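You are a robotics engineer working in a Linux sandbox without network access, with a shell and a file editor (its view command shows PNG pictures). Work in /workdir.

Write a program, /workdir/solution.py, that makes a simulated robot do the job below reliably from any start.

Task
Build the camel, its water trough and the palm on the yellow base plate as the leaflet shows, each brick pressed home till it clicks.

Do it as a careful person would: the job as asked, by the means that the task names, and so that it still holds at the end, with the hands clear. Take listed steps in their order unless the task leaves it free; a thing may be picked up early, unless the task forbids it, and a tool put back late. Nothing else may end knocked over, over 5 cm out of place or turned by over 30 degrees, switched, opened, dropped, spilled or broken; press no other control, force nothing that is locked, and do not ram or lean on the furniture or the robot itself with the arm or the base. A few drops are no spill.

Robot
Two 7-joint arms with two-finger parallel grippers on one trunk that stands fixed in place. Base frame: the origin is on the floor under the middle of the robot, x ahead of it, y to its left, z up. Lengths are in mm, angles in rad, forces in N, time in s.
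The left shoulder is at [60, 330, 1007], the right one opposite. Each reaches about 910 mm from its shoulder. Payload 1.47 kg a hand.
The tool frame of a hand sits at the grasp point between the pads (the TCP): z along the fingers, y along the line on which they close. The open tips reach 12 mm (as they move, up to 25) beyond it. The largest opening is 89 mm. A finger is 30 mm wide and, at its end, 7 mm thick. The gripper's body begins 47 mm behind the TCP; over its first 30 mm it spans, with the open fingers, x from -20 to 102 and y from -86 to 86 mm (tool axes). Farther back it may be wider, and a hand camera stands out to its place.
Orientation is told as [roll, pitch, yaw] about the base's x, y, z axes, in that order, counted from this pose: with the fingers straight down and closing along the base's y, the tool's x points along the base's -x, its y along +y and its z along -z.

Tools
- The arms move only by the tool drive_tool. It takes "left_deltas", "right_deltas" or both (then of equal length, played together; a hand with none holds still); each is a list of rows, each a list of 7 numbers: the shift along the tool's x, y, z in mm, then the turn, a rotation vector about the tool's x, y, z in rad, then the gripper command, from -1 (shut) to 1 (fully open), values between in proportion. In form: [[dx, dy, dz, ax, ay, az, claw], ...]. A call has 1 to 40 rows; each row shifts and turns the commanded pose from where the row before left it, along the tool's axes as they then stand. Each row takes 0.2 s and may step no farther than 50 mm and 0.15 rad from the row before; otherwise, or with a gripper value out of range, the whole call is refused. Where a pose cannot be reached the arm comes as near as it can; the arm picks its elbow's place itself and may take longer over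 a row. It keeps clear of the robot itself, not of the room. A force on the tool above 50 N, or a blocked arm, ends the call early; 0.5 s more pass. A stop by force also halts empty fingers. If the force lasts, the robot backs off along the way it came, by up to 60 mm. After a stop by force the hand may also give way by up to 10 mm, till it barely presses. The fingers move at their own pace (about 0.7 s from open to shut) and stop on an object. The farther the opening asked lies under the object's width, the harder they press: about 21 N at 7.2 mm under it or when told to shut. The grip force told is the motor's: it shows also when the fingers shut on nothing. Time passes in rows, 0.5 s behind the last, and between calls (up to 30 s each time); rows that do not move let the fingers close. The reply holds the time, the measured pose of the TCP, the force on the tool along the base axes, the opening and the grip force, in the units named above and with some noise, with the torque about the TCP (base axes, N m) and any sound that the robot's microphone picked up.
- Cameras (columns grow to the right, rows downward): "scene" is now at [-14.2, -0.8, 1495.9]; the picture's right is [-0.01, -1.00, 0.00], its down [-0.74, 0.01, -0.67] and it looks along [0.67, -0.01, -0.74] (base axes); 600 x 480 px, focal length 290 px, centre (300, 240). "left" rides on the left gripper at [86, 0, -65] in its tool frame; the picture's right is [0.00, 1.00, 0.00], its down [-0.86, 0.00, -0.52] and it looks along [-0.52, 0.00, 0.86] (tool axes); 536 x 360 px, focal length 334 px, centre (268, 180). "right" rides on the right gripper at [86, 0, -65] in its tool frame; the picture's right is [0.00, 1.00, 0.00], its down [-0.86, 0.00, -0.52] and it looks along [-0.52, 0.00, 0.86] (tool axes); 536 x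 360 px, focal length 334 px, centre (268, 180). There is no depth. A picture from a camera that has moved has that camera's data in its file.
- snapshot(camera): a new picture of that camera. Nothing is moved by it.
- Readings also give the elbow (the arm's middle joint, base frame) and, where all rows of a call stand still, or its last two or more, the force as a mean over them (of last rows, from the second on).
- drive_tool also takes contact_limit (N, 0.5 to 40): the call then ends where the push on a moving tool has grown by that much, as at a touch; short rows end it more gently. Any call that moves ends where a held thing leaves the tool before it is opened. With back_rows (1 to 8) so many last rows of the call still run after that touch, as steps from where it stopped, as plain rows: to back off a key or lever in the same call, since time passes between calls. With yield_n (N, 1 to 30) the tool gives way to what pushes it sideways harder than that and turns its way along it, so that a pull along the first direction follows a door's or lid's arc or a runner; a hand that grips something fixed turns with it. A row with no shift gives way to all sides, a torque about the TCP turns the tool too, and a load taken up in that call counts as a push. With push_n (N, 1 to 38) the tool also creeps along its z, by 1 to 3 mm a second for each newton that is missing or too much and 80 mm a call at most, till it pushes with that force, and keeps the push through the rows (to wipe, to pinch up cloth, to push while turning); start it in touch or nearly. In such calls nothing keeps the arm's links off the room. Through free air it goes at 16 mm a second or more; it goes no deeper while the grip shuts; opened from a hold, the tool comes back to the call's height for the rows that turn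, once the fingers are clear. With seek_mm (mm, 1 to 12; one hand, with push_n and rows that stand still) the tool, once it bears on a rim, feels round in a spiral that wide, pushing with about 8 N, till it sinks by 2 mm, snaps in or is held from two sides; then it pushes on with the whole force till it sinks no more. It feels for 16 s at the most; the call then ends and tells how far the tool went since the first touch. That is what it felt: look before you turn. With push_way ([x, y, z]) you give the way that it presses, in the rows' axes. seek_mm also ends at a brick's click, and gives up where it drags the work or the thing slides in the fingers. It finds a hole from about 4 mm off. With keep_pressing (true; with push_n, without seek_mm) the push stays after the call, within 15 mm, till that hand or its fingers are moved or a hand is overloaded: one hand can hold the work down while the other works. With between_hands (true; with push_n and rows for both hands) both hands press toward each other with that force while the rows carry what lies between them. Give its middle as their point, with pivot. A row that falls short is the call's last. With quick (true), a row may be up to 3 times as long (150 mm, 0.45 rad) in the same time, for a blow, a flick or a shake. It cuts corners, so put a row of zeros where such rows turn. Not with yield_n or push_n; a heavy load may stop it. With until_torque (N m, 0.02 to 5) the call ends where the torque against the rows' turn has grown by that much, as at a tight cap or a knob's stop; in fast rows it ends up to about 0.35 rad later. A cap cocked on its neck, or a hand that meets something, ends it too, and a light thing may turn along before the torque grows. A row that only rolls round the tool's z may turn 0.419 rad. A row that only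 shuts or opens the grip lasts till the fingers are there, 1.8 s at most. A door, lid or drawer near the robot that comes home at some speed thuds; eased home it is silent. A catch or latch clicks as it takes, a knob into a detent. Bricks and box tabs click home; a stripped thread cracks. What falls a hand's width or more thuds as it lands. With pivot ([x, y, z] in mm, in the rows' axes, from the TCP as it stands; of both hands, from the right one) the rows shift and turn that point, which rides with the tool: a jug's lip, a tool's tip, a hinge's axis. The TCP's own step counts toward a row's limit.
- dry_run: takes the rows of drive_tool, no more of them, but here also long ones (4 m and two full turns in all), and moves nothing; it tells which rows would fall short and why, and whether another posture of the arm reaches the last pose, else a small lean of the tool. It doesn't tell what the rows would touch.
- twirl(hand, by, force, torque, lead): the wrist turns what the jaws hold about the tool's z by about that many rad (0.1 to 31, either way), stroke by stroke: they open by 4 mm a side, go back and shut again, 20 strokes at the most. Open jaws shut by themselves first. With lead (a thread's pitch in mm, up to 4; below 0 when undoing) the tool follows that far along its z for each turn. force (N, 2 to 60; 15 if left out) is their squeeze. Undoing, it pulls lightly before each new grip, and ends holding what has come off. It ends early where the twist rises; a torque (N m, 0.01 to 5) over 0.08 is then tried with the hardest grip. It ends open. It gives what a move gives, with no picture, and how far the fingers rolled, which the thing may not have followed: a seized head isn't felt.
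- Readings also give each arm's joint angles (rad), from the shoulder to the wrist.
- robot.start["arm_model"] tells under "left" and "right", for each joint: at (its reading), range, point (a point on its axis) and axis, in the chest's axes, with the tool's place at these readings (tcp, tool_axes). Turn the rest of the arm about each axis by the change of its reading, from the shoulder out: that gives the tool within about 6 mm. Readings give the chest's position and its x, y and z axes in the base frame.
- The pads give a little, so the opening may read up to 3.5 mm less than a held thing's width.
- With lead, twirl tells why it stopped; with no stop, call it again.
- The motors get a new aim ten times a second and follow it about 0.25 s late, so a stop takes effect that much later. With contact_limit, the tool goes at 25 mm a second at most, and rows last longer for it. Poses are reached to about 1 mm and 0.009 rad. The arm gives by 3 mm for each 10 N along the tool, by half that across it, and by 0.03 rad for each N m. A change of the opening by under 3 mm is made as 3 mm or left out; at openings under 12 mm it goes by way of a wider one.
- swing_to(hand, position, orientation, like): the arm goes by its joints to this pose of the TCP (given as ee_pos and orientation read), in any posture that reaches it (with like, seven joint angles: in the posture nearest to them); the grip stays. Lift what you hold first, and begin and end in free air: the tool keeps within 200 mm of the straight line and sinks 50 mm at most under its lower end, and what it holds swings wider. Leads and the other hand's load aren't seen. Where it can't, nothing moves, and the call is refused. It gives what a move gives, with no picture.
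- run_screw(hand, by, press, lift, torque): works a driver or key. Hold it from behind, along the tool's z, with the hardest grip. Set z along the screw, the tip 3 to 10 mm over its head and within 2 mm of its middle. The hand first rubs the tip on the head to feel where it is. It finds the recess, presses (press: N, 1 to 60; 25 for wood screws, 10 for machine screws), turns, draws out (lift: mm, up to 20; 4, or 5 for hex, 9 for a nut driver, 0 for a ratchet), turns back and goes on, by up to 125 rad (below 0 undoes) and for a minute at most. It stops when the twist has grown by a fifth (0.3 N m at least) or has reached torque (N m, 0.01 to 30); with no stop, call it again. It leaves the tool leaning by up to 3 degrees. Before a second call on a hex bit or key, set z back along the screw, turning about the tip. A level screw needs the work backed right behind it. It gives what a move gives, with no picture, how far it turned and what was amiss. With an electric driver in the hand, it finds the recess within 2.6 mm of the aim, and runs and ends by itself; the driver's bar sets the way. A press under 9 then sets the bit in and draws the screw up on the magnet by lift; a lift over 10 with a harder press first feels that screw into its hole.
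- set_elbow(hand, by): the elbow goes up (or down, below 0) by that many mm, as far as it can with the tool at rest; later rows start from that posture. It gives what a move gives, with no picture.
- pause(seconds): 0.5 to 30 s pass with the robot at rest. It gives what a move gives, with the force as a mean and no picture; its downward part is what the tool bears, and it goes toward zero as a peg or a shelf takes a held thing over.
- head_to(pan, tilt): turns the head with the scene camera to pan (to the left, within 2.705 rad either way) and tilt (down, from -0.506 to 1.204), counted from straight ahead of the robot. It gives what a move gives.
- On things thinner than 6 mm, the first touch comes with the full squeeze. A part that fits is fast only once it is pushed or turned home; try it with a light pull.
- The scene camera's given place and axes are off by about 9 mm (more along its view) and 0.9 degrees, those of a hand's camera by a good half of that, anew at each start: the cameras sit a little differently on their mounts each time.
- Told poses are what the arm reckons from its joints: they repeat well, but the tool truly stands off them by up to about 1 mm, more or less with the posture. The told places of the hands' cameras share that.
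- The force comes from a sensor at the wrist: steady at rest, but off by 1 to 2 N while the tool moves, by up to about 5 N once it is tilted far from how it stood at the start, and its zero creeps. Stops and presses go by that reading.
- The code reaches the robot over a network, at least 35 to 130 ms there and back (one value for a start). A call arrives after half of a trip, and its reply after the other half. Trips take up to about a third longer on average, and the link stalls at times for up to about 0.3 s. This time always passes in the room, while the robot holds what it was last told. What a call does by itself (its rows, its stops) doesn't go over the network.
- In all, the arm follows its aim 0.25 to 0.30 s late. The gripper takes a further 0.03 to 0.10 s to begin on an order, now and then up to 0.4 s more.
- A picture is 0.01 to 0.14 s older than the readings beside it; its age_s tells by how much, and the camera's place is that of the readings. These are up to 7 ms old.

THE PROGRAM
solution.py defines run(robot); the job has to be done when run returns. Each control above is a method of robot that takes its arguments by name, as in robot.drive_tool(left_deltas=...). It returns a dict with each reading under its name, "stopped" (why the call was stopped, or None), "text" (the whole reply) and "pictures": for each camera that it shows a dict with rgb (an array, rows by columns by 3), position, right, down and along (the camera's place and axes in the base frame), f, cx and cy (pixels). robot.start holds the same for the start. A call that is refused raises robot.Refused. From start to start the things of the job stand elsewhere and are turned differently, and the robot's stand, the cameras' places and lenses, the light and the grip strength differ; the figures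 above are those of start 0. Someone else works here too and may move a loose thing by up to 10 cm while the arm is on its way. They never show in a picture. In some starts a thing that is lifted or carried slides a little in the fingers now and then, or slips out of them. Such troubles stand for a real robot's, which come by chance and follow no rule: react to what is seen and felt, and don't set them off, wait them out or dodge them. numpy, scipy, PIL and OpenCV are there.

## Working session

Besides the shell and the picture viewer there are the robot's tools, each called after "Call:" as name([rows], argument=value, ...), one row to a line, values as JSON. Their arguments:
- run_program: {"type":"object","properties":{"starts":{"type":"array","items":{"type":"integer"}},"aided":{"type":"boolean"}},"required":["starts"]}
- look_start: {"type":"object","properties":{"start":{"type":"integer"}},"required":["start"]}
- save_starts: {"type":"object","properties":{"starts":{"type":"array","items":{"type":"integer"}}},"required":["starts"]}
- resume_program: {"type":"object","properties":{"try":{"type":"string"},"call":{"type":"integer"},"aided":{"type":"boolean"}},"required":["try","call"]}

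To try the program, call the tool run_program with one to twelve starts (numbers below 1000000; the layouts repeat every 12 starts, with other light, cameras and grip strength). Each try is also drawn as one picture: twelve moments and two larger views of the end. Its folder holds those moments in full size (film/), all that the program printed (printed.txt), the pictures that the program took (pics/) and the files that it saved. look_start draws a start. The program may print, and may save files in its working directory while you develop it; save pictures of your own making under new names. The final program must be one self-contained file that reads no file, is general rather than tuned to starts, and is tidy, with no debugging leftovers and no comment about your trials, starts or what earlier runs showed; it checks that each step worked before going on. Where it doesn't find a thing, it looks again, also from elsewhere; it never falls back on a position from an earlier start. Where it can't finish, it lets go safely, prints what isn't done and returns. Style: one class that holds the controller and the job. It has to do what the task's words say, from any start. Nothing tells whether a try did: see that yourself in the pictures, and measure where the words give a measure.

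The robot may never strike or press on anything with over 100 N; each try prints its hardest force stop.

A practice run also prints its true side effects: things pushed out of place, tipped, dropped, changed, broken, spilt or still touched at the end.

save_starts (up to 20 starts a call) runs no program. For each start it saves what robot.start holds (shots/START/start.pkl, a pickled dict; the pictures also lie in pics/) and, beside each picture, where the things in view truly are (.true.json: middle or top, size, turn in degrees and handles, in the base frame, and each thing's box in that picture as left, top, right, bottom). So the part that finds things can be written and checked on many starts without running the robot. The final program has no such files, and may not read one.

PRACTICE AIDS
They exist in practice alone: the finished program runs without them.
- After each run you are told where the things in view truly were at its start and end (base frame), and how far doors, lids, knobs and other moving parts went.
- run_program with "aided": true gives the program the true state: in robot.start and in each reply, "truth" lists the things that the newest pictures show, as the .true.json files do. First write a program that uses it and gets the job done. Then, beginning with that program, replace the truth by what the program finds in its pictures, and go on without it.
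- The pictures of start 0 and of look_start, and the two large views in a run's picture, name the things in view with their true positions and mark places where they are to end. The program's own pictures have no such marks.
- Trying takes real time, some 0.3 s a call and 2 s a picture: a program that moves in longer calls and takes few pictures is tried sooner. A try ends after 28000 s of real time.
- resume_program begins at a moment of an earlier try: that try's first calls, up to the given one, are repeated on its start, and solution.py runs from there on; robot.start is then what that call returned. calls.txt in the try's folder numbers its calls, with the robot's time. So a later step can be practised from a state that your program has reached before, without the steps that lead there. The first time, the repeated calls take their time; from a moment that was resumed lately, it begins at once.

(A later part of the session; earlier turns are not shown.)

```bash
cd /workdir && sed -n 331,700p b_core.py
```

```text
        there = self.approach(hand, goal)
        joints = self.reading[hand + "_joint angles"]
        if there is not None and (joints[1] < 0.1 or abs(joints[2]) > 0.6) and apart(goal, self.pose(hand)) < 100:
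            angles = Rotation.from_matrix((goal @ frame(turn=(0, np.pi, 0)))[:3, :3]).as_euler("xyz")
            with suppress(self.robot.Refused):
                self.reading = self.robot.swing_to(hand=hand, position=goal[:3, 3].tolist(), orientation=angles.tolist(),
                                                   like=[-0.3, 0.4, 0, 1.4, 0, 1.3, -1.5 * side])
                self.aim[hand] = goal
                self.catch_up(hand, 4)
        if self.held is None:
            self.active = None
        return there

    def lose(self, hand):
        """Looks for a brick that has left the hand."""
        print(f"The {name(self.held)} has slipped out of the {hand} hand; looking for it.")
        self.held = None
        view = self.overview(hand, self.pose(hand)[:2, 3], 330)
        if view is not None:
            self.fit_model(view)
            self.read_table(view)

    # ------------------------------------------------------------ seeing

    def look(self, hand):
        """A picture from the hand, once it has come to rest."""
        self.reading = self.robot.pause(seconds=0.5)
        self.catch_up(hand, 1.5)
        view = make_view(self.robot.snapshot(camera=hand)["pictures"][hand], self.mount[hand])
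        view.tool = self.pose(hand)
        for side in (1, -1):
            finger = apply(view.tool, finger_points(self.reading[hand + "_width"], side))
            view.free[grown(shadow(view, finger), 2)] = 0
        return view

    def overview(self, hand, spot, distance, headings=(-90, 90, 0, -45, 45, -135, 135, 180)):
        """Looks at a spot on the table from about that far, from the first side that the hand can get to."""
        for heading, pitch in product(np.radians(headings), np.radians((0, 15, -15))):
            pose = flat(*spot[:2], self.table, heading) @ frame(turn=(0, -pitch, 0)) @ DOWN
            aside = 0.4 * distance if self.held and self.held.shape == "2x8" else 0
            pose = pose @ flat(0.42 * distance - 86, aside, 65 - 0.91 * distance)
            opening = None if self.held else WIDE
            if self.reaches(hand, pose) and self.room(apply(pose, hand_points(WIDE))) > 15:
                if self.travel(hand, pose, opening):
                    return self.look(hand)
        return None

    def scan_scene(self):
        """The scene picture with a first guess of the plate in it."""
        for pan, tilt in ((0, 0.82), (0, 0.65), (0.4, 0.82), (-0.4, 0.82)):
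            self.reading = self.robot.head_to(pan=pan, tilt=tilt)
            view = make_view(self.robot.snapshot(camera="scene")["pictures"]["scene"])
            spots = ground(view, np.indices(view.free.shape)[::-1].transpose(1, 2, 0), self.table)
            region = (abs(spots[..., 0] - 750) < 250) & (abs(spots[..., 1]) < 500)
            for patch in patches(view, grown(yellow(balanced(view, region)) & region, 1), self.table + 8, 5000):
                if 190 < patch.length < 260:
                    return view, raised(patch.pose, -8)
        raise RuntimeError("the yellow base plate can't be seen")

    def fit_model(self, view, screens=()):
        """Fits the plate with what is built on it near its known pose; true if it is there."""
        screens = self.screens() + self.carried() + list(screens)
        start = flat(*self.plate[:2, 3], self.table, yaw_of(self.plate))
        pose = search(view, self.built, turned(start, (0, -1.5, 1.5)), 6, screens, coarse=2)
        pose = refine(view, self.built, pose, (3, 3, 1, 0.002, 0.002, 0.03), screens)
        scores = [quality(view, self.built, other, screens) for other in stud_steps(pose)]
        if scores[0] < max(0.45, max(scores) - 0.04):
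            return False
        self.plate = pose
        return True

    def fit_hold(self, view):
        """Fits how the held brick sits between the pads, where it may have slid; true if it is seen there."""
        pads = view.tool @ frame((0, 0, 15), (np.pi / 2, 0, 0))
        parts = [(self.held.shape, inv(pads) @ view.tool @ self.held.hold)]
        fits = [refine(view, parts, pads, (1, 0.3, 0.3, 0.005, 0.005, 0.01))]
        fits.append(search(view, parts, turned(pads, range(-30, 31, 3)), 14, coarse=2))
        fits[1] = refine(view, parts, fits[1], (3, 3, 0.3, 0.005, 0.005, 0.05))
        scores = [quality(view, parts, pose) for pose in fits]
        slid = int(scores[1] > scores[0] + 0.015)
        self.held.hold = inv(view.tool) @ fits[slid] @ parts[0][1]
        return scores[slid] > 0.4

    def spot_model(self, view, heights=(0,)):
        """Finds the plate anywhere in a picture by its colour; true if it is there."""
        spots = ground(view, np.indices(view.free.shape)[::-1].transpose(1, 2, 0), self.table)
        usable = (view.free > 0) & self.on_table(spots, 0) & ~silhouette(view, "leaflet", self.leaflet)
        if not usable.any():
            return False
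        fits, screens = [], self.carried()
        for patch in patches(view, grown(yellow(balanced(view, usable)) & usable, 3), self.table + 8, 2000)[:2]:
            for height in heights:
                starts = turned(raised(patch.pose, height - 8), np.add.outer((0, 180), np.arange(-6, 7, 2)).ravel())
                pose = search(view, self.built, starts, 24, screens, coarse=2)
                pose = refine(view, self.built, pose, (3, 3, 3, 0, 0, 0.03), screens)
                pose = count_studs(view, self.built, pose, screens)
                pose = refine(view, self.built, pose, (3, 3, 3, 0, 0, 0.03), screens)
                fits.append((quality(view, self.built, pose, screens), pose))
        score, pose = max(fits, key=lambda fit: fit[0], default=(0, None))
        if score > 0.42:
            if len(self.built) == 1 and np.sin(yaw_of(pose)) > 0:
                pose = pose @ flat(0, 0, 0, np.pi)
            self.plate = pose
        return score > 0.42

    def find_model(self, hand):
        """Looks for the plate around its last known place."""
        for shift, headings in (((0, 0), (180, 0, -90, 90)), ((0, -110), (-90, 0)), ((0, 110), (90, 0))):
            view = self.overview(hand, self.plate[:2, 3] + shift, 380, headings)
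            if view is not None and self.spot_model(view):
                return view
        raise RuntimeError("the base plate is lost")

    def calibrate(self, hand):
        """Finds how the hand's camera really sits, from views of the plate on all sides."""
        for _ in range(3):
            view = self.overview(hand, self.plate[:2, 3], 340, (-90, 90, 0) if hand == "right" else (90, -90, 0))
            if view is not None and self.spot_model(view, (0, -12, 12)):
                views = self.views_round(hand, view)
                if len(views) >= 4 and self.solve_mount(hand, views) < 0.8:
                    return views
            self.mount[hand] = SAME
            self.park(hand)
            self.plate = self.scan_scene()[1]
        raise RuntimeError(f"the {hand} camera can't be calibrated on the plate")

    def views_round(self, hand, first):
        views = []
        bearing = self.bearing(hand, self.plate)
        centre = self.plate[:3, 3] + (-55 * np.cos(bearing), -55 * np.sin(bearing), 95)
        for roll in (None, *np.radians((-135, -45, 45, 135)) * (1 if hand == "right" else -1)):
            if roll is not None and not self.travel(hand, tool(centre, bearing + roll)):
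                continue
            view = first if roll is None else self.look(hand)
            pose = search(view, PLATE, turned(self.plate, (-1, 0, 1)), 14, coarse=2)
            for _ in range(2):
                pose = count_studs(view, PLATE, refine(view, PLATE, pose, (4, 4, 4, 0.02, 0.02, 0.02)))
            if quality(view, PLATE, pose) > 0.45:
                view.plate, view.told = inv(view.camera) @ pose, view.camera @ inv(self.mount[hand])
                views.append(view)
                self.solve_mount(hand, views)
        return views

    def solve_mount(self, hand, views):
        """Fits the camera's mount and the plate's pose to the views; gives the mean error left."""
        corners, start = MODELS["plate"].corners, flat(*self.plate[:2, 3], self.table, yaw_of(self.plate))

        def errors(v):
            plate, mount = start @ flat(v[6], v[7], 0, v[8]), frame(v[:3], v[3:6])
            misses = [(apply(view.told @ mount @ view.plate, corners) - apply(plate, corners)).ravel()
                      * (150 / norm(view.plate[:3, 3])) for view in views]
            return np.concatenate(misses + [v[:3] * 0.1, v[3:6] * 100])

        fit = least_squares(errors, np.zeros(9))
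        self.mount[hand], self.plate = frame(fit.x[:3], fit.x[3:6]), start @ flat(fit.x[6], fit.x[7], 0, fit.x[8])
        for view in views:
            view.camera = view.told @ self.mount[hand]
        return abs(fit.fun).mean()

    def feel_table(self, hand, views):
        """Measures the table's height by touching a spot near the plate, which a look then shows to be bare."""
        view, shifts = views[0], sorted(product(range(-180, 1, 20), range(-180, 181, 20)), key=norm)
        for _ in range(3):
            self.read_table(view)
            touches = (tool((*self.plate[:2, 3] + shift, self.table + tip(9)), -np.pi / 2) for shift in shifts)
            touch = next((pose for pose in touches if self.on_table(pose[:3, 3], 30) and self.reaches(hand, pose, 20)
                          and self.room(apply(pose, hand_points(9))) > 25), None)
            if touch is None or not self.travel(hand, raised(touch, 40), 9):
                break
            touched = self.move(hand, raised(touch, -25), step=2.5, contact_limit=3)
            error = self.pose(hand)[2, 3] - touch[2, 3]
            self.withdraw(hand, 60)
            view = self.look(hand)
            spots = project(view, apply(touch, list(product(range(-16, 17, 4), range(-12, 13, 4), [tip(9)]))))
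            if touched and coloured(sample(balanced(view, view.free > 0), spots)).mean() < 0.05:
                self.table += error
                self.solve_mount(hand, views)
                self.loose = []
                self.read_table(views[0])
                return
            view = self.find_model(hand)
        raise RuntimeError("the table's height can't be felt")

    def explore(self):
        """Finds the table, the plate and the leaflet, and calibrates both hands' cameras."""
        for hand in HANDS:
            self.park(hand)
        scene, self.plate = self.scan_scene()
        guess = self.plate
        self.front, self.half_width = table_front(scene, guess)
        self.leaflet = locate(scene, LEAFLET, turned(flat(guess[0, 3] + 180, guess[1, 3], self.table),
                                                     range(-33, 34, 3)), 220, coarse=2)[0]
        views = self.calibrate("right")
        shift = flat(*(self.plate - guess)[:2, 3], 0)
        self.front, self.leaflet = shift @ self.front, shift @ self.leaflet
        self.feel_table("right", views)
        self.front[2, 3] = self.leaflet[2, 3] = self.table
        view = self.overview("right", self.leaflet[:2, 3] - (70, 0), 400, (180, 135, -90))
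        if view is not None:
            pose, score = locate(view, LEAFLET, turned(self.leaflet, np.arange(-6, 6.1, 0.75)), 35, coarse=2)
            self.leaflet = pose if score > 0.45 else self.leaflet
            self.read_table(view)
        self.survey("right")
        self.calibrate("left")
        self.survey("left")

    def survey(self, hand, headings=None):
        """Looks over the hand's side of the table."""
        side = np.sign(self.shoulder[hand][1])
        for y in (130, 280, 430):
            view = self.overview(hand, apply(self.front, (165, side * y, 0)), 370,
                                 headings or (side * 90, -side * 90, 0))
            if view is not None:
                self.read_table(view)

    def read_table(self, view):
        """Brings the list of loose bricks up to date from a hand's picture."""
        scale = view.f / norm(ground(view, view.centre, self.table) - view.camera[:3, 3])
        spots = ground(view, np.indices(view.free.shape)[::-1].transpose(1, 2, 0), self.table)
        view.fixed = self.model_parts() + self.carried() + [("leaflet", self.leaflet)]
        view.seen = (view.free > 0) & ~grown(np.any([silhouette(view, *part) for part in view.fixed], 0), 2 * scale)
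        ranges = norm(spots - view.camera[:3, 3], axis=2)
        view.seen &= ranges < 520
        unknown = view.seen & self.on_table(spots, 8)
        if unknown.sum() < 2000:
            return
        view.shares = balanced(view, unknown)
        self.loose = [brick for brick in self.loose if self.follow(view, brick)]
        marked = coloured(view.shares) | (norm(view.field, axis=2) > 0.5)
        marked = shrunk(grown(marked & unknown, 4 * scale), 4 * scale)
        for _ in range(30):
            for brick in self.loose:
                marked &= ~grown(silhouette(view, brick.shape, brick.place), 2 * scale)
            depth = cv2.distanceTransform(marked.astype(np.uint8), cv2.DIST_L2, 5) * ranges / view.f
            pixel = np.unravel_index(depth.argmax(), depth.shape)
            if depth[pixel] < 8.5:
                break
            spot = ground(view, pixel[::-1], self.table + 12)
            self.identify(view, flat(*spot[:2], self.table))
            marked &= norm(spots - spots[pixel], axis=2) > 12

    def near(self, brick):
        """The parts that may hide some of a brick."""
        parts = self.screens(brick) + self.model_parts()
        return [part for part in parts if 20 < apart(part[1], brick.place) < 150] + self.carried()

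    def follow(self, view, brick):
        """Fits a known brick anew where the picture shows it well; false if it has gone."""
        if share_seen(view, brick.shape, brick.place) < 0.8:
            return True
        distance, colour = norm(view.camera[:3, 3] - brick.place[:3, 3]), brick.colour
        pose = flat(*brick.place[:2, 3], self.table)
        parts = [(brick.shape, inv(pose) @ brick.place)]
        pose, score = locate(view, parts, turned(pose, (0, -3, 3)), 4, self.near(brick))
        if score < 0.4:
            return score > 0.25 and distance > 1.2 * brick.distance
        if distance < 1.2 * brick.distance:
            brick.place = pose @ parts[0][1]
        note_colour(view, brick)
        if distance < 0.9 * brick.distance or brick.colour != colour:
            self.choose_shape(view, brick)
        return True

    def choose_shape(self, view, brick):
        """Of the bricks of its colour that could stand there, takes the one with most edges in the picture."""
        fits, screens = [], self.near(brick)
        for shape in sorted({step.shape for step in STEPS if step.colour == brick.colour}):
            half, parts = MODELS[shape].half, [(shape, SAME)]
            starts = turned(brick.place, range(0, 360 // len(symmetries(shape)), 90))
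            pose, score = locate(view, parts, starts, half[0] - 3, screens, 2)
            if (abs(apply(inv(pose), brick.place[:3, 3])[:2]) < half).all():
                fits.append((score, len(agreement(view, parts, pose, screens)), shape, pose))
        if not fits:
            return False
        level = 0.62 * max(fit[0] for fit in fits)
        score, _, shape, pose = max(fits, key=lambda fit: (fit[0] - level) * fit[1])
        if score < 0.45 or share_seen(view, shape, pose) < 0.9:
            return False
        brick.shape, brick.place, brick.distance = shape, pose, norm(view.camera[:3, 3] - pose[:3, 3])
        return True

    def identify(self, view, spot):
        """Lists the brick that stands at a spot, if one does."""
        brick = SimpleNamespace(shape="2x2", place=spot, colour=None, purity=-1.0)
        brick.place = locate(view, [("2x2", SAME)], turned(spot, range(0, 90, 6)), 14, self.near(brick), 2)[0]
        note_colour(view, brick)
        if self.choose_shape(view, brick):
            points = apply(brick.place, MODELS[brick.shape].points)
            if all(gap(points, *part) > -4 for part in self.screens()):
                self.loose.append(brick)
```

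```bash
cd /workdir && cat c_job.py
```

```text
    # ------------------------------------------------------------ taking and putting down

    def forget(self, brick):
        self.loose = [other for other in self.loose if other is not brick]

    def clearance(self, hand, pose, width, brick=None):
        """The room that the open hand has at a grip and on its way in; negative out of reach."""
        if not (self.reaches(hand, pose) and self.reaches(hand, pose @ BACK)):
            return -1.0
        points = hand_points(width + SPARE)
        return self.room(np.vstack([apply(pose, points), apply(pose @ BACK, points)]), brick)

    def pick(self, hand, brick, grip, hold):
        """Takes a loose brick after a close look at it; true if it is in the hand."""
        width, wanted = width_in(hold, brick.shape), name(brick)
        for _ in range(3):
            planned = brick.place
            if not self.travel(hand, planned @ grip @ BACK, width + SPARE):
                return False
            brick.distance = np.inf
            self.read_table(self.look(hand))
            if not any(brick is other for other in self.loose) or name(brick) != wanted:
                return False
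            if self.clearance(hand, brick.place @ grip, width, brick) < 1.5:
                return False
            if apart(planned, brick.place) < 5 and norm(turn_of(inv(planned) @ brick.place)) < 0.15:
                break
        pose = brick.place @ grip
        self.forget(brick)
        self.move(hand, pose @ flat(0, 0, -32))
        if not self.move(hand, pose, contact_limit=5):
            brick.hold = hold.copy()
            brick.hold[::2, 3] = (inv(self.pose(hand)) @ brick.place)[::2, 3]
            self.held = brick
            self.set_opening(hand, 0)
            if not self.holding(hand):
                self.held = None
                self.set_opening(hand, max(width, self.reading[hand + "_width"]) + SPARE)
        self.move(hand, raised(self.pose(hand), 4), step=4)
        self.move(hand, pose @ BACK, step=20)
        if self.held is None:
            self.read_table(self.look(hand))
            return False
        if not self.holding(hand):
            self.lose(hand)
        return self.held is not None

    def let_go(self, hand):
        """Opens the hand a little and draws it back; gives the brick, with its place."""
        brick, self.held = self.held, None
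        brick.place, brick.distance = self.pose(hand) @ brick.hold, np.inf
        self.set_opening(hand, min(width_in(brick.hold, brick.shape) + SPARE, WIDE))
        goal = self.pose(hand) @ BACK
        for _ in range(2):
            if not self.move(hand, goal, step=15):
                break
        return brick

    def free_place(self, hand, brick, hold):
        """The nearest place to set a brick down from which it can be taken straight to the model."""
        spots = apply(self.front, [(x, y, 0) for x in range(45, 300, 15) for y in range(-520, 521, 15)])
        spots = [spot for spot in spots if self.reaches(hand, tool(spot + 30 * UP, 0), 25)]
        others = self.screens(brick) + [("plate", place) for place in self.plate_way()]
        step = next(number for number, step in reversed(list(enumerate(STEPS))) if name(step) == name(brick))
        for margin, spot in product((26, 16), sorted(spots, key=lambda spot: norm(spot - brick.place[:3, 3]))):
            if any(gap(spot[None] + UP, shape, place) < margin + 16 + 25 * (shape == "plate") for shape, place in others):
                continue
            for place in turned(flat(*spot, yaw_of(brick.place)), (0, 45, -45, 90, -90, 135, -135, 180)):
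                points, pose = body_points(brick.shape, place), place @ inv(hold)
                moved = SimpleNamespace(shape=brick.shape, place=place)
                if (self.reaches(hand, pose) and self.on_table(points, 22).all()
                        and min(gap(points, *part) - 25 * (part[0] == "plate") for part in others) > margin
                        and self.clearance(hand, pose, width_in(hold, brick.shape), brick) > 6
                        and any(way.cost < 20 for way in self.ways(moved, step, brick, self.site))):
                    return place
        return None

    def put_down(self, hand):
        """Sets the held brick down on a free place of the table."""
        brick = self.held
        for _ in range(4):
            place = self.free_place(hand, brick, brick.hold)
            if place is None or not self.travel(hand, place @ inv(brick.hold) @ BACK):
                break
            view = self.look(hand)
            self.fit_hold(view)
            self.read_table(view)
            pose = place @ inv(brick.hold)
            if self.room(apply(pose, self.outline(hand))) < 5:
                continue
            self.move(hand, raised(pose, 10), step=15, contact_limit=5)
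            self.move(hand, raised(pose, -4), step=2, contact_limit=2.5)
            if not self.holding(hand):
                self.lose(hand)
                return
            if self.pose(hand)[2, 3] < pose[2, 3] + 6:
                self.let_go(hand)
                brick.place = flat(*brick.place[:2, 3], self.table, yaw_of(brick.place))
                self.loose.append(brick)
                return
            self.withdraw(hand, 45)

    def shift(self, brick):
        """Moves a brick to a free place; false if no hand can take it."""
        for least, (grip, aligned), hand in product((5, 2), moving_grips(brick.shape), self.nearest_hands(brick.place)):
            hold = inv(aligned)
            if (self.clearance(hand, brick.place @ grip, width_in(hold, brick.shape), brick) > least
                    and self.free_place(hand, brick, hold) is not None):
                if self.pick(hand, brick, grip, hold):
                    self.put_down(hand)
                return True
        return False

    def nearest_hands(self, place):
        return sorted(HANDS, key=lambda hand: norm(place[:3, 3] - self.shoulder[hand]))

    # ------------------------------------------------------------ the working place

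    def workable(self, plate):
        """Whether both hands can press home all bricks that are left with the plate there."""
        return self.on_table(body_points("plate", plate), 5).all() and all(
            any(self.reaches(hand, plate @ pose) and gap(apply(plate @ pose, hand_points(50)), "leaflet", self.leaflet) > 5
                for pose in pressing_poses(number))
            for hand in HANDS for number in range(len(self.built) - 1, len(STEPS)))

    def plate_way(self, site=None):
        """The plate's poses on the straight way from where it is to the working place."""
        site = self.site if site is None else site
        start = np.r_[self.plate[:2, 3], self.table, yaw_of(self.plate)]
        way = np.r_[site[:2, 3] - start[:2], 0, wrapped(yaw_of(site) - start[3])]
        count = int(max(norm(way[:2]), 110 * abs(way[3])) / 8) + 1
        return [flat(*(start + share * way)) for share in np.linspace(0, 1, count + 1)[1:]]

    def blockers(self, site):
        way = self.plate_way(site)
        points = {id(brick): body_points(brick.shape, brick.place) for brick in self.loose}
        return [brick for brick in self.loose if gap(points[id(brick)], "plate", site) < 16
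                or min(gap(points[id(brick)], "plate", place) for place in way) < 6]

    def choose_site(self):
        """A working place near the table's edge, between the shoulders, with few bricks in the way."""
        middle = np.mean([self.shoulder[hand][1] for hand in HANDS]) - self.front[1, 3]
        sites = [self.front @ flat(x, middle + y, 0, side * np.pi / 2) for side in (-1, 1)
                 for x, y in product((85, 100, 70, 55), (15, 30, 0, 45, -15))]
        sites = [site for site in sites if abs(wrapped(yaw_of(site) - yaw_of(self.plate))) < 2 and self.workable(site)]
        if not sites:
            raise RuntimeError("there is no place for the plate that both hands reach")
        return min(sites, key=lambda site: len(self.blockers(site)))

    def plate_grips(self):
        """Tool poses on the plate to slide it by, with the width they grip: its own edges, or a brick on it."""
        width = 2 * MODELS["plate"].half[1]
        grips = [(flat(x, 0, tip(width) + 1, yaw) @ DOWN, width) for x in (0, 40, -40, 80, -80, 96, -96) for yaw in (0, np.pi)]
        grips = [(grip, width, 18) for grip, width in grips]
        for number in range(len(self.built) - 1):
            step = STEPS[number]
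            grips += [(pose, width_in(inv(pose) @ step.place, step.shape), SPARE) for pose in pressing_poses(number)]
        return [(grip, width, spare) for grip, width, spare in grips
                if all(gap(apply(grip, hand_points(width + spare)), *part) > 2 for part in self.built)]

    def bring_plate(self):
        """Slides the plate, with all that is on it, to the working place."""
        for (grip, width, spare), hand in product(self.plate_grips(), HANDS):
            poses = [place @ grip for place in [self.plate] + self.plate_way()]
            points = hand_points(width + spare)
            if all(self.reaches(hand, pose) and self.room(apply(pose, points), model=False) > 3 for pose in poses):
                break
        else:
            raise RuntimeError("no hand can take the plate")
        planned = self.plate
        if not self.travel(hand, planned @ grip @ BACK, width + spare):
            return
        view = self.look(hand)
        if not self.fit_model(view):
            self.read_table(self.find_model(hand))
            return
        self.read_table(view)
        if self.blockers(self.site):
            return
        pose = flat(*self.plate[:2, 3], self.table, yaw_of(self.plate)) @ grip
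        self.move(hand, raised(pose, 25))
        if not self.move(hand, pose, contact_limit=5) or self.pose(hand)[2, 3] < pose[2, 3] + 2:
            self.set_opening(hand, 0)
            if abs(self.reading[hand + "_width"] + 1 - width) < 4:
                way = [raised(place @ grip, 2.5) for place in [self.plate] + self.plate_way()]
                self.drive(hand, way + [self.site @ grip], contact_limit=10)
                self.plate = self.pose(hand) @ inv(grip)
            self.set_opening(hand, width + spare)
        self.withdraw(hand, 45)
        if not self.fit_model(self.look(hand)):
            self.find_model(hand)

    # ------------------------------------------------------------ building

    def ways(self, brick, number, but=None, plate=None):
        """The ways to take a loose brick and press it home in one go, each with a cost."""
        step, plate = STEPS[number], self.plate if plate is None else plate
        for hand, (rank, pose), turn in product(HANDS, enumerate(pressing_poses(number)), symmetries(step.shape)):
            seat = step.place @ turn
            grip = inv(seat) @ pose
            if self.reaches(hand, plate @ pose):
                room = self.clearance(hand, brick.place @ grip, width_in(inv(grip), step.shape), but or brick)
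                if room > 2 and gap(apply(plate @ pose, hand_points(50)), "leaflet", self.leaflet) > 5:
                    roll = self.split(hand, brick.place @ grip)[3] - self.split(hand, plate @ pose)[3]
                    yield SimpleNamespace(hand=hand, brick=brick, grip=grip, seat=seat,
                                          cost=6 * rank + 4 * max(7 - room, 0) + 2 * abs(roll))

    def sits_well(self, hand, way):
        """Whether the brick, as it now sits in the hand, can still be pressed home."""
        slid = self.held.hold @ way.grip
        pose = way.seat @ inv(self.held.hold)
        points = apply(pose, hand_points(width_in(self.held.hold, self.held.shape) + SPARE))
        return (norm(turn_of(slid)) < 0.06 and abs(slid[0, 3]) < 3.5 and self.held.hold[2, 3] < 37
                and self.reaches(hand, self.plate @ pose) and min(gap(points, *part) for part in self.built) > 1.2)

    def line_up(self, hand, way):
        """Brings the held brick near its studs and sees both at once; false if that can't be done as things stand.

        The longest brick would hide the whole plate, so it is kept to the side for that.
        """
        top = max(place[2, 3] for _, place in self.built) + HEIGHT + STUD_HEIGHT - way.seat[2, 3]
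        height = max(top + 12, 18) if apart(self.pose(hand), self.plate @ way.seat) > 55 else 18
        aside = -45 * np.sign(self.plate[0, 1]) if self.held.shape == "2x8" else 0
        for _ in range(6):
            goal = self.plate @ flat(2.5, aside, height) @ way.seat @ inv(self.held.hold)
            if apart(goal, self.pose(hand)) > 8:
                if not self.travel(hand, goal):
                    return False
            elif self.move(hand, goal, contact_limit=5):
                if not self.holding(hand):
                    self.lose(hand)
                    return False
                self.withdraw(hand, 30)
            view = self.look(hand)
            if not self.fit_hold(view):
                return False
            if not self.fit_model(view):
                self.read_table(self.find_model(hand))
                height = max(top + 12, 18)
                continue
            if not self.sits_well(hand, way):
                return False
            miss = inv(self.plate @ flat(2.5, aside, 18) @ way.seat) @ view.tool @ self.held.hold
            if norm(miss[:2, 3]) < 1.5 and abs(miss[2, 3]) < 4:
                return True
            height = 18
        return False

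    def push(self, hand, goal, limit):
        """Presses down from where the hand is until a click or a force.

        The soft arm slides outward and tilts under load, so each stroke makes up for both.
        Gives the click, how far the brick sank, and its last height over the goal.
        """
        start, rest, levels = self.aim[hand], self.force(hand) * (1, 1, 0), []
        bearing = self.bearing(hand, goal)
        slant = -np.array([0.35 * np.cos(bearing), 0.35 * np.sin(bearing), 1])
        shift, tilt, force = np.zeros(3), np.zeros(3), self.force(hand) - rest
        for _ in range(16):
            shift += np.clip(0.8 * (limit - force[2]), 1.5, 3) * slant + 0.25 * force * (1, 1, 0)
            tilt -= 0.6 * turn_of(self.pose(hand) @ inv(goal)) * (1, 1, 0)
            stopped = self.drive(hand, [frame(start[:3, 3] + shift, tilt) @ frame(turn=turn_of(start))])
            force, level = self.force(hand) - rest, self.pose(hand)[2, 3] - goal[2, 3]
            clicked = "click" in self.reading.get("heard", "")
            if force[2] > 2:
                levels.append(level)
            sunk = levels[0] - level if levels else 0.0
            if stopped or clicked or force[2] > limit or (self.held and force[2] > 13 and sunk < 0.25):
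                break
        self.drive(hand, [flat(*(self.pose(hand) - goal)[:3, 3]) @ goal])
        return SimpleNamespace(clicked=clicked or "click" in self.reading.get("heard", ""), sunk=sunk, level=level)

    def press(self, hand, goal):
        """Steers the held brick onto its studs and presses; None if it meets something on the way."""
        foot, shift, rest = (0, 0, self.held.hold[2, 3]), np.zeros(3), self.force(hand)[2]
        if apart(self.pose(hand), goal) > 8 and self.move(hand, raised(goal, 16), step=12, contact_limit=5):
            return None
        for height in (11, 8.4, 7.1, 5.8, 4.5, 3.2, 1.9):
            self.drive(hand, [flat(*shift) @ raised(goal, height)])
            push, miss = self.force(hand)[2] - rest, apply(self.pose(hand), foot) - apply(goal, foot)
            if miss[2] > 7 and push > 3 or not self.holding(hand):
                return None
            if miss[2] < 5.5 and push > 1.2:
                break
            shift -= (0.5 if height > 8 else 0.3) * miss * (1, 1, 0)
        return self.push(hand, goal, 18)

    def hangs_on(self, hand, way):
        """Whether the model has come up with the lifted brick, which then is part way on its studs."""
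        view, fits = self.look(hand), []
        lifted = view.tool @ self.held.hold
        for pose in (self.plate, lifted @ inv(raised(way.seat, 3))):
            pose = refine(view, self.built, pose, (2, 2, 2, 0.02, 0.02, 0.02), self.carried())
            fits.append((quality(view, self.built, pose, self.carried()), (inv(pose @ way.seat) @ lifted)[2, 3]))
        score, height = max(fits)
        return score > 0.4 and height < 6

    def seat_brick(self, hand, way):
        """Presses the held brick onto its studs; gives what the last press showed, or None if it won't go on.

        The picture tells least about the brick's distance from the camera. Where the brick comes to
        rest on top of the studs, the height of that touch tells the rest.
        """
        nearer = 0.6
        for nudge in ((0, 0), (0, 0), (-0.4, 0), (0.4, 0), (0, 0.5), (0, -0.5)):
            if not self.line_up(hand, way):
                return None
            sight = (86, 0, -50) - self.held.hold[:3, 3]
            sight /= norm(sight)
            goal = self.plate @ flat(*nudge, 0) @ way.seat @ inv(flat(*nearer * sight) @ self.held.hold)
            result = self.press(hand, goal)
            if result is None:
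                self.withdraw(hand, 25)
                return None
            if result.clicked or result.sunk > 0.5 or self.held.shape == "2x8":
                return result
            nearer = np.clip(nearer + (result.level - STUD_HEIGHT) / sight[2], -1, 2)
            resting = self.aim[hand]
            self.withdraw(hand, 7)
            if self.holding(hand) and self.hangs_on(hand, way):
                self.move(hand, resting, step=3, contact_limit=3)
                return result
        return None

    def standing_proud(self, hand, brick, seat):
        """Finds a brick that was let go on the model; gives how high it stands over its seat, or None."""
        view = self.look(hand)
        if not self.fit_model(view, [(brick.shape, self.plate @ seat)]):
            self.find_model(hand)
            return None
        parts, seat, screens = [(brick.shape, SAME)], self.plate @ seat, self.model_parts()
        fits = [refine(view, parts, raised(seat, height), (1, 1, 1.5, 0.02, 0.02, 0.02), screens) for height in (0, 4)]
        score, brick.place = max(((quality(view, parts, pose, screens), pose) for pose in fits), key=lambda fit: fit[0])
        return apply(inv(seat) @ brick.place, MODELS[brick.shape].studs)[:, 2].max() - HEIGHT if score > 0.4 else None

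    def press_from_above(self, hand, way):
        """Presses on a brick's studs with the fingers together; true at the click."""
        pose = self.plate @ way.seat @ way.grip
        goal = flat(*pose[:2, 3], (self.plate @ way.seat)[2, 3] + HEIGHT + STUD_HEIGHT + tip(9), yaw_of(pose)) @ DOWN
        self.move(hand, raised(goal, 15), 9)
        self.move(hand, goal, step=3, contact_limit=3)
        clicked = self.push(hand, goal, 35).clicked
        self.move(hand, pose @ BACK, step=15)
        return clicked

    def fit_brick(self, hand, way):
        """Builds the held brick in; true once it has clicked and is seen to be home."""
        result = self.seat_brick(hand, way)
        if result is None:
            return False
        brick, clicked = self.let_go(hand), result.clicked
        for tries_left in (2, 1, 0):
            proud = self.standing_proud(hand, brick, way.seat)
            if proud is None:
                self.travel(hand, self.plate @ way.seat @ way.grip @ BACK)
            elif clicked and proud < 1.5:
                return True
            elif tries_left == 2 or tries_left and proud < 3:
                clicked |= self.press_from_above(hand, way)
        if clicked:
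            raise RuntimeError(f"the {name(brick)} has clicked but doesn't sit right")
        self.loose.append(brick)
        return False

    def advance(self):
        """Does the next thing that brings the job on."""
        number = len(self.built) - 1
        step = STEPS[number]
        if self.held is not None:
            return self.put_down(self.active)
        self.site = self.plate if self.workable(self.plate) else self.choose_site()
        if any(self.shift(brick) for brick in self.blockers(self.site)):
            return None
        if self.site is not self.plate:
            return self.bring_plate()
        bricks = [brick for brick in self.loose if name(brick) == name(step)]
        ways = [way for brick in bricks for way in self.ways(brick, number)]
        if ways:
            way = min(ways, key=lambda way: way.cost + 8 * (way.hand != self.active) + apart(way.brick.place, self.plate) / 20)
            if self.pick(way.hand, way.brick, way.grip, inv(way.grip)) and self.fit_brick(way.hand, way):
                self.built.append((step.shape, step.place))
        elif not any(self.shift(brick) for brick in bricks):
            neighbours = [other for other in self.loose for brick in bricks
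                          if other is not brick and gap(body_points(brick.shape, brick.place), other.shape, other.place) < 22]
            if not any(self.shift(brick) for brick in neighbours):
                for brick in self.loose:
                    brick.distance = np.inf
                for hand in HANDS:
                    self.survey(hand, np.random.default_rng(self.tries).permutation((90, -90, 0, 45, -45)).tolist())
        return None

    def build(self):
        self.explore()
        for count in range(1, len(FINISHED)):
            for self.tries in range(14):
                if len(self.built) == count:
                    self.advance()
            if len(self.built) == count:
                raise RuntimeError(f"the {name(STEPS[count - 1])} can't be put in place")

    def run(self):
        try:
            self.build()
            print("The camel, its trough and the palm are built.")
        except (RuntimeError, self.robot.Refused) as trouble:
            left = ", ".join(name(step) for step in STEPS[len(self.built) - 1:])
            print(f"Stopped because {trouble}. Not built: {left}.")
        if self.held is not None:
            self.put_down(self.active)
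        if self.active is not None:
            self.park(self.active)


def run(robot):
    CamelBuilder(robot).run()
```

```bash
cd /workdir && cat dev.py mk.sh dbg.py sm.py lg.sh; ls; ls runs
```

```text
# ================================================================ DEV WRAPPER
import pickle, time, traceback, copy, base64, builtins
np.set_printoptions(precision=2, suppress=True, linewidth=220)
LOG = []
def pr(T): return str(np.r_[T[:3, 3], np.degrees(Rotation.from_matrix(T[:3, :3]).as_euler('xyz'))].round(2).tolist()).replace(',', '')
def fmt(a):
    if isinstance(a, np.ndarray) and a.shape == (4, 4): return pr(a)
    if isinstance(a, SimpleNamespace):
        if hasattr(a, 'grip'): return 'way(%s %s grip%s cost %.0f)' % (a.hand, fmt(a.brick), pr(a.grip), a.cost)
        if hasattr(a, 'colour'): return '<%s %s %s>' % (a.colour, a.shape, pr(a.place))
        if hasattr(a, 'clicked'): return '%s sunk %.1f level %.1f' % (a.clicked, a.sunk, a.level)
        return '<view>'
    if isinstance(a, float): return '%.2f' % a
    if isinstance(a, (list, tuple)): return '(' + ' '.join(fmt(x) for x in a) + ')'
    return str(a)[:100]
class Proxy:
    def __init__(s, robot): s.r, s.n, s.start, s.Refused, s.t, s.depth = robot, 0, robot.start, robot.Refused, robot.start['clock'], 0; s.f = open('log.txt', 'w'); s.ctx = None; s.truth = None
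    def log(s, *a): s.f.write('%4d %6.1f %s%s\n' % (s.n, s.t, ' ' * s.depth, ' '.join(str(x) for x in a))); s.f.flush()
    def __getattr__(s, k):
        def call(**kw):
            r = getattr(s.r, k)(**kw); s.n += 1; s.t = r.get('clock', s.t)
            if r.get('truth'): s.truth = r['truth']
            if k == 'swing_to': s.log('SWING', kw['hand'], r[kw['hand'] + '_joint angles'], r['text'][-150:].replace('\n', ' '))
            if k == 'drive_tool':
                h = 'left' if 'left_deltas' in kw else 'right'; extra = ''
                if s.ctx is not None:
                    P = frame(r[h + '_ee_pos'], Rotation.from_euler('xyz', r[h + '_orientation']).as_rotvec()) @ frame(turn=(0, np.pi, 0))
                    extra = 'REL' + pr(inv(s.ctx) @ P)
                if extra or r['stopped'] or r.get('heard') or VERBOSE or 'out of reach' in r['text']:
                    s.log('.', h[0], len(kw[h + '_deltas']), extra or r[h + '_ee_pos'], 'F', r[h + '_force'], 'M', r[h + '_moment'], 'w', r[h + '_width'], 'g', r[h + '_gripper_force'], r.get('heard', ''), (r['stopped'] or '')[:90], 'OUT OF REACH' * ('out of reach' in r['text']))
            return r
        return call
VERBOSE = False
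KEEP = 'mount table front half_width plate site leaflet built loose active held opening'.split()
class Dev(CamelBuilder):
    shots = []; states = {}
    def state(s): return copy.deepcopy({k: getattr(s, k) for k in KEEP})
    def look(s, hand):
        v = super().look(hand); s.shots.append((s.robot.n, hand, v.tool, s.reading[hand + '_width'], s.state(), s.robot.truth)); s.robot.log('LOOK', hand, pr(v.tool), 'J', np.array(s.reading[hand + '_joint angles']), np.array(s.reading[hand + '_elbow']).round()); return v
    def fit_model(s, view, *a):
        ok = super().fit_model(view, *a); s.robot.log('model', ok, pr(s.plate), 'q %.2f' % quality(view, s.built, s.plate, s.screens() + s.carried())); return ok
    def fit_hold(s, view):
        old = s.held.hold; ok = super().fit_hold(view); s.robot.log('hold', ok, s.held.hold[:3, 3], 'change', pr(s.held.hold @ inv(old)), 'q %.2f' % quality(view, [(s.held.shape, SAME)], view.tool @ s.held.hold)); return ok
    def read_table(s, view):
        old = {id(b): (name(b), b) for b in s.loose}; t = time.time(); super().read_table(view)
        new = [fmt(b) for b in s.loose if id(b) not in old or old[id(b)][0] != name(b)]; gone = [fmt(b) for n, b in old.values() if not any(b is o for o in s.loose)]
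        if new or gone or time.time() - t > 2: s.robot.log('table', len(s.loose), 'new', new, 'gone', gone, '%.1fs' % (time.time() - t))
    def press(s, hand, goal):
        s.robot.ctx = goal
        try: r = super().press(hand, goal)
        finally: s.robot.ctx = None
        if r and r.clicked and PROBE:
            keep = s.plate, s.held.hold; seat = inv(s.plate) @ goal @ s.held.hold; v = s.look(hand); s.fit_hold(v); s.fit_model(v)
            s.robot.log('PROBE', hand, 'tool-frame bias', pr(s.held.hold @ inv(s.plate @ seat) @ v.tool), 'seat-frame', pr(inv(s.plate @ seat) @ v.tool @ s.held.hold))
        return r
    def press_from_above(s, hand, way):
        s.robot.ctx = s.plate @ way.seat @ way.grip
        try: return super().press_from_above(hand, way)
        finally: s.robot.ctx = None
    def advance(s):
        s.states[s.robot.n] = s.state(); s.robot.log('== ADVANCE step', len(s.built), name(STEPS[len(s.built) - 1]), 'cpu %.0f' % time.process_time()); s.save(); return super().advance()
    def save(s): pickle.dump((s.shots, s.states), open('dev.pkl', 'wb'))
def traced(n):
    inner = getattr(Dev, n)
    def f(s, *a, **k):
        s.robot.log('>', n, *[fmt(x) for x in a]); s.robot.depth += 1
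        try: r = inner(s, *a, **k)
        finally: s.robot.depth -= 1
        if r is not None: s.robot.log('<', n, fmt(r))
        return r
    setattr(Dev, n, f)
for n in TRACE if 'TRACE' in dir() else 'calibrate feel_table survey pick put_down shift bring_plate line_up press hangs_on standing_proud press_from_above lose find_model spot_model choose_site let_go'.split(): 
    if hasattr(Dev, n): traced(n)
_travel = Dev.travel
def travel(s, hand, goal, opening=None):
    ok = _travel(s, hand, goal, opening)
    if not ok: s.robot.log('TRAVEL FAILED', hand, pr(goal), 'at', pr(s.pose(hand)), s.reading[hand + '_joint angles'])
    return ok
Dev.travel = travel
PROBE = False; RESUME = None; STOP = 99
def run(robot):
    p = Proxy(robot); c = Dev(p)
    if RESUME:
        for k, v in pickle.loads(base64.b64decode(RESUME)).items(): setattr(c, k, v)
        c.explore = lambda: None
    adv = c.advance
    def advance():
        if len(c.built) > STOP: raise RuntimeError('dev stop')
        adv()
    c.advance = advance
    try: c.run()
    except Exception: p.log(traceback.format_exc()); print(traceback.format_exc()[-200:])
    c.save(); print('built', len(c.built) - 1, 'calls', p.n, 'clock', p.t, 'cpu %.0f' % time.process_time())
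#!/bin/bash
# mk.sh final | mk.sh dev ["PROBE=True; STOP=3"] [RUNDIR CALL]
cd /workdir
if [ "$1" = final ]; then cat a_vis.py b_core.py c_job.py > solution.py; else
cat a_vis.py b_core.py c_job.py dev.py > solution.py; echo "$2" >> solution.py
if [ -n "$3" ]; then python -c "
import pickle,base64
st=pickle.load(open('$3/dev.pkl','rb'))[1][$4]
print('RESUME=%r'%base64.b64encode(pickle.dumps(st)))" >> solution.py; fi; fi
python -c "import solution" && wc -l solution.py
import sys,json,pickle,glob,time
exec(open('a_vis.py').read()+open('b_core.py').read()+open('c_job.py').read())
from t5 import pr,draw,mont
np.set_printoptions(precision=2,suppress=True,linewidth=200)
class Fake:
    start=pickle.load(open('shots/0/start.pkl','rb'))
_c={}
def shots(run):
    if run not in _c: _c[run]=pickle.load(open(f'runs/{run}/dev.pkl','rb'))[0]
    return _c[run]
def picture(run,n):
    S=shots(run); k=[s[0] for s in S].index(n); hand=S[k][1]
    j=sum(s[1]==hand for s in S[:k])
    f=[f for f in sorted(glob.glob(f'runs/{run}/pics/*_{hand}.png'),key=lambda f:int(f.split('/')[-1].split('_')[0])) if '/000_' not in f][j]
    p=json.load(open(f[:-3]+'json')); p['rgb']=cv2.imread(f)[:,:,::-1].copy(); return p,S[k]
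def at(run,n):
    "controller state and view just after the look with call number n"
    import copy
    p,(n,hand,T,w,st,truth)=picture(run,n); c=CamelBuilder(Fake)
    for k,v in copy.deepcopy(st).items(): setattr(c,k,v)
    c.reading=dict(c.reading); c.reading[hand+'_width']=w; c.reading[hand+'_ee_pos']=T[:3,3]
    c.reading[hand+'_orientation']=Rotation.from_matrix((T@frame(turn=(0,-np.pi,0)))[:3,:3]).as_euler('xyz')
    c.robot=SimpleNamespace(snapshot=lambda camera:{'pictures':{hand:p}},pause=lambda **k:c.reading); c.active=hand
    v=c.look(hand); v.truth=truth; v.p=p; return c,v
def overlay(c,v,scale=1.5):
    it=[([(b.shape,SAME)],b.place) for b in c.loose if apart(b.place,v.camera)<450]+[(c.built,c.plate)]
    if c.held is not None: it.append(([(c.held.shape,SAME)],v.tool@c.held.hold))
    return draw(v,it,scale)
if __name__=='__main__':
    run=sys.argv[1]; ns=eval(sys.argv[2]); sc=float(sys.argv[4]) if len(sys.argv)>4 else 1.5; ims=[]
    for n in ns:
        c,v=at(run,n); ims.append(overlay(c,v,sc) if len(sys.argv)<6 else cv2.resize(v.rgb.astype(np.uint8),None,fx=sc,fy=sc,interpolation=cv2.INTER_CUBIC))
    mont(ims,int(sys.argv[3]),'tmp/m.png',1,ns)
"one line a start: what happened"
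import sys,glob,re
for f in sorted(glob.glob(f'runs/{sys.argv[1]}_start*/log.txt'),key=lambda f:int(f.split('start')[1].split('/')[0])):
    L=open(f).read().split('\n'); out=[]; step=0
    for l in L:
        w=l.split()
        if len(w)<4: continue
        if 'ADVANCE' in l: step=int(w[5])
        ev=None
        if '< press False' in l: ev='miss(%s,%s)'%(w[6],w[8])
        elif '> lose' in l: ev='LOSE@'+w[0]
        elif '> find_model' in l: ev='find@'+w[0]
        elif '< hangs_on True' in l: ev='HANG@'+w[0]
        elif '< press_from_above' in l: ev='above'+w[4][0]
        elif '> shift' in l: ev='sh'
        elif '> put_down' in l: ev='pd'
        elif '< pick False' in l: ev='PICKF@'+w[0]
        elif '< line_up False' in l: ev='LINEF@'+w[0]
        elif '> survey right' in l and step: ev='SURVEY@'+w[0]
        elif 'SWING' in l: ev='swing'
        elif 'TRAVEL FAILED' in l: ev='TRAVELF@'+w[0]
        elif '> bring_plate' in l: ev='bring'
        elif 'Traceback' in l: ev='CRASH'
        if ev: out.append((step,ev))
    s=''; last=None
    for st,ev in out[:70]: s+=(' | %d: '%st if st!=last else ' ')+ev; last=st
    print(f.split('/')[1][4:],'t',[l for l in L if l[:4].strip().isdigit()][-1].split()[1],'step',step,s.replace('sh pd','S'))
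#!/bin/bash
# lg.sh RUN FROM TO [grep -v pattern] : compact log
awk -v a=$2 -v b=$3 '$1+0>=a && $1+0<=b' /workdir/runs/$1/log.txt | grep -v "${4:-XXXX}" | sed 's/orange/o/g; s/brown/b/g; s/np.float64//g; s/ 0.0 0.0 / /g; s/, / /g; s/stopped in row/STOP/; s/the force on the tool changed by as much.*/touch/; s/  */ /g' | cut -c1-${5:-150}
a_vis.py
b_core.py
base.py
c_job.py
ctl0.py
dbg.py
dev.py
dv.py
e1.py
e2.py
e3.py
e4.py
e5.py
e6.py
ed.py
lg.sh
m0.py
mk.sh
mont.py
pics
pp.sh
probe.py
runs
sh.py
shots
sm.py
solution.py
start0
t1.py
t10.py
t11.py
t12.py
t13.py
t14.py
t15.py
t2.py
t2b.py
t3.py
t4.py
t5.py
t6.py
t7.py
t8.py
t9.py
tmp
v1
vis.py
x1.py
002_start0
003_start0
004_start0
005_start0
006_start1
006_start2
007_start0
008_start0
008_start1
008_start10
008_start11
008_start2
008_start3
008_start4
008_start5
008_start6
008_start7
008_start8
008_start9
009_start0
009_start5
010_start0
011_start3
011_start5
011_start6
012_start1
012_start3
012_start5
012_start6
013_start0
013_start1
013_start2
013_start3
013_start5
013_start6
014_start0
014_start1
014_start2
014_start3
014_start4
014_start6
014_start7
014_start8
```

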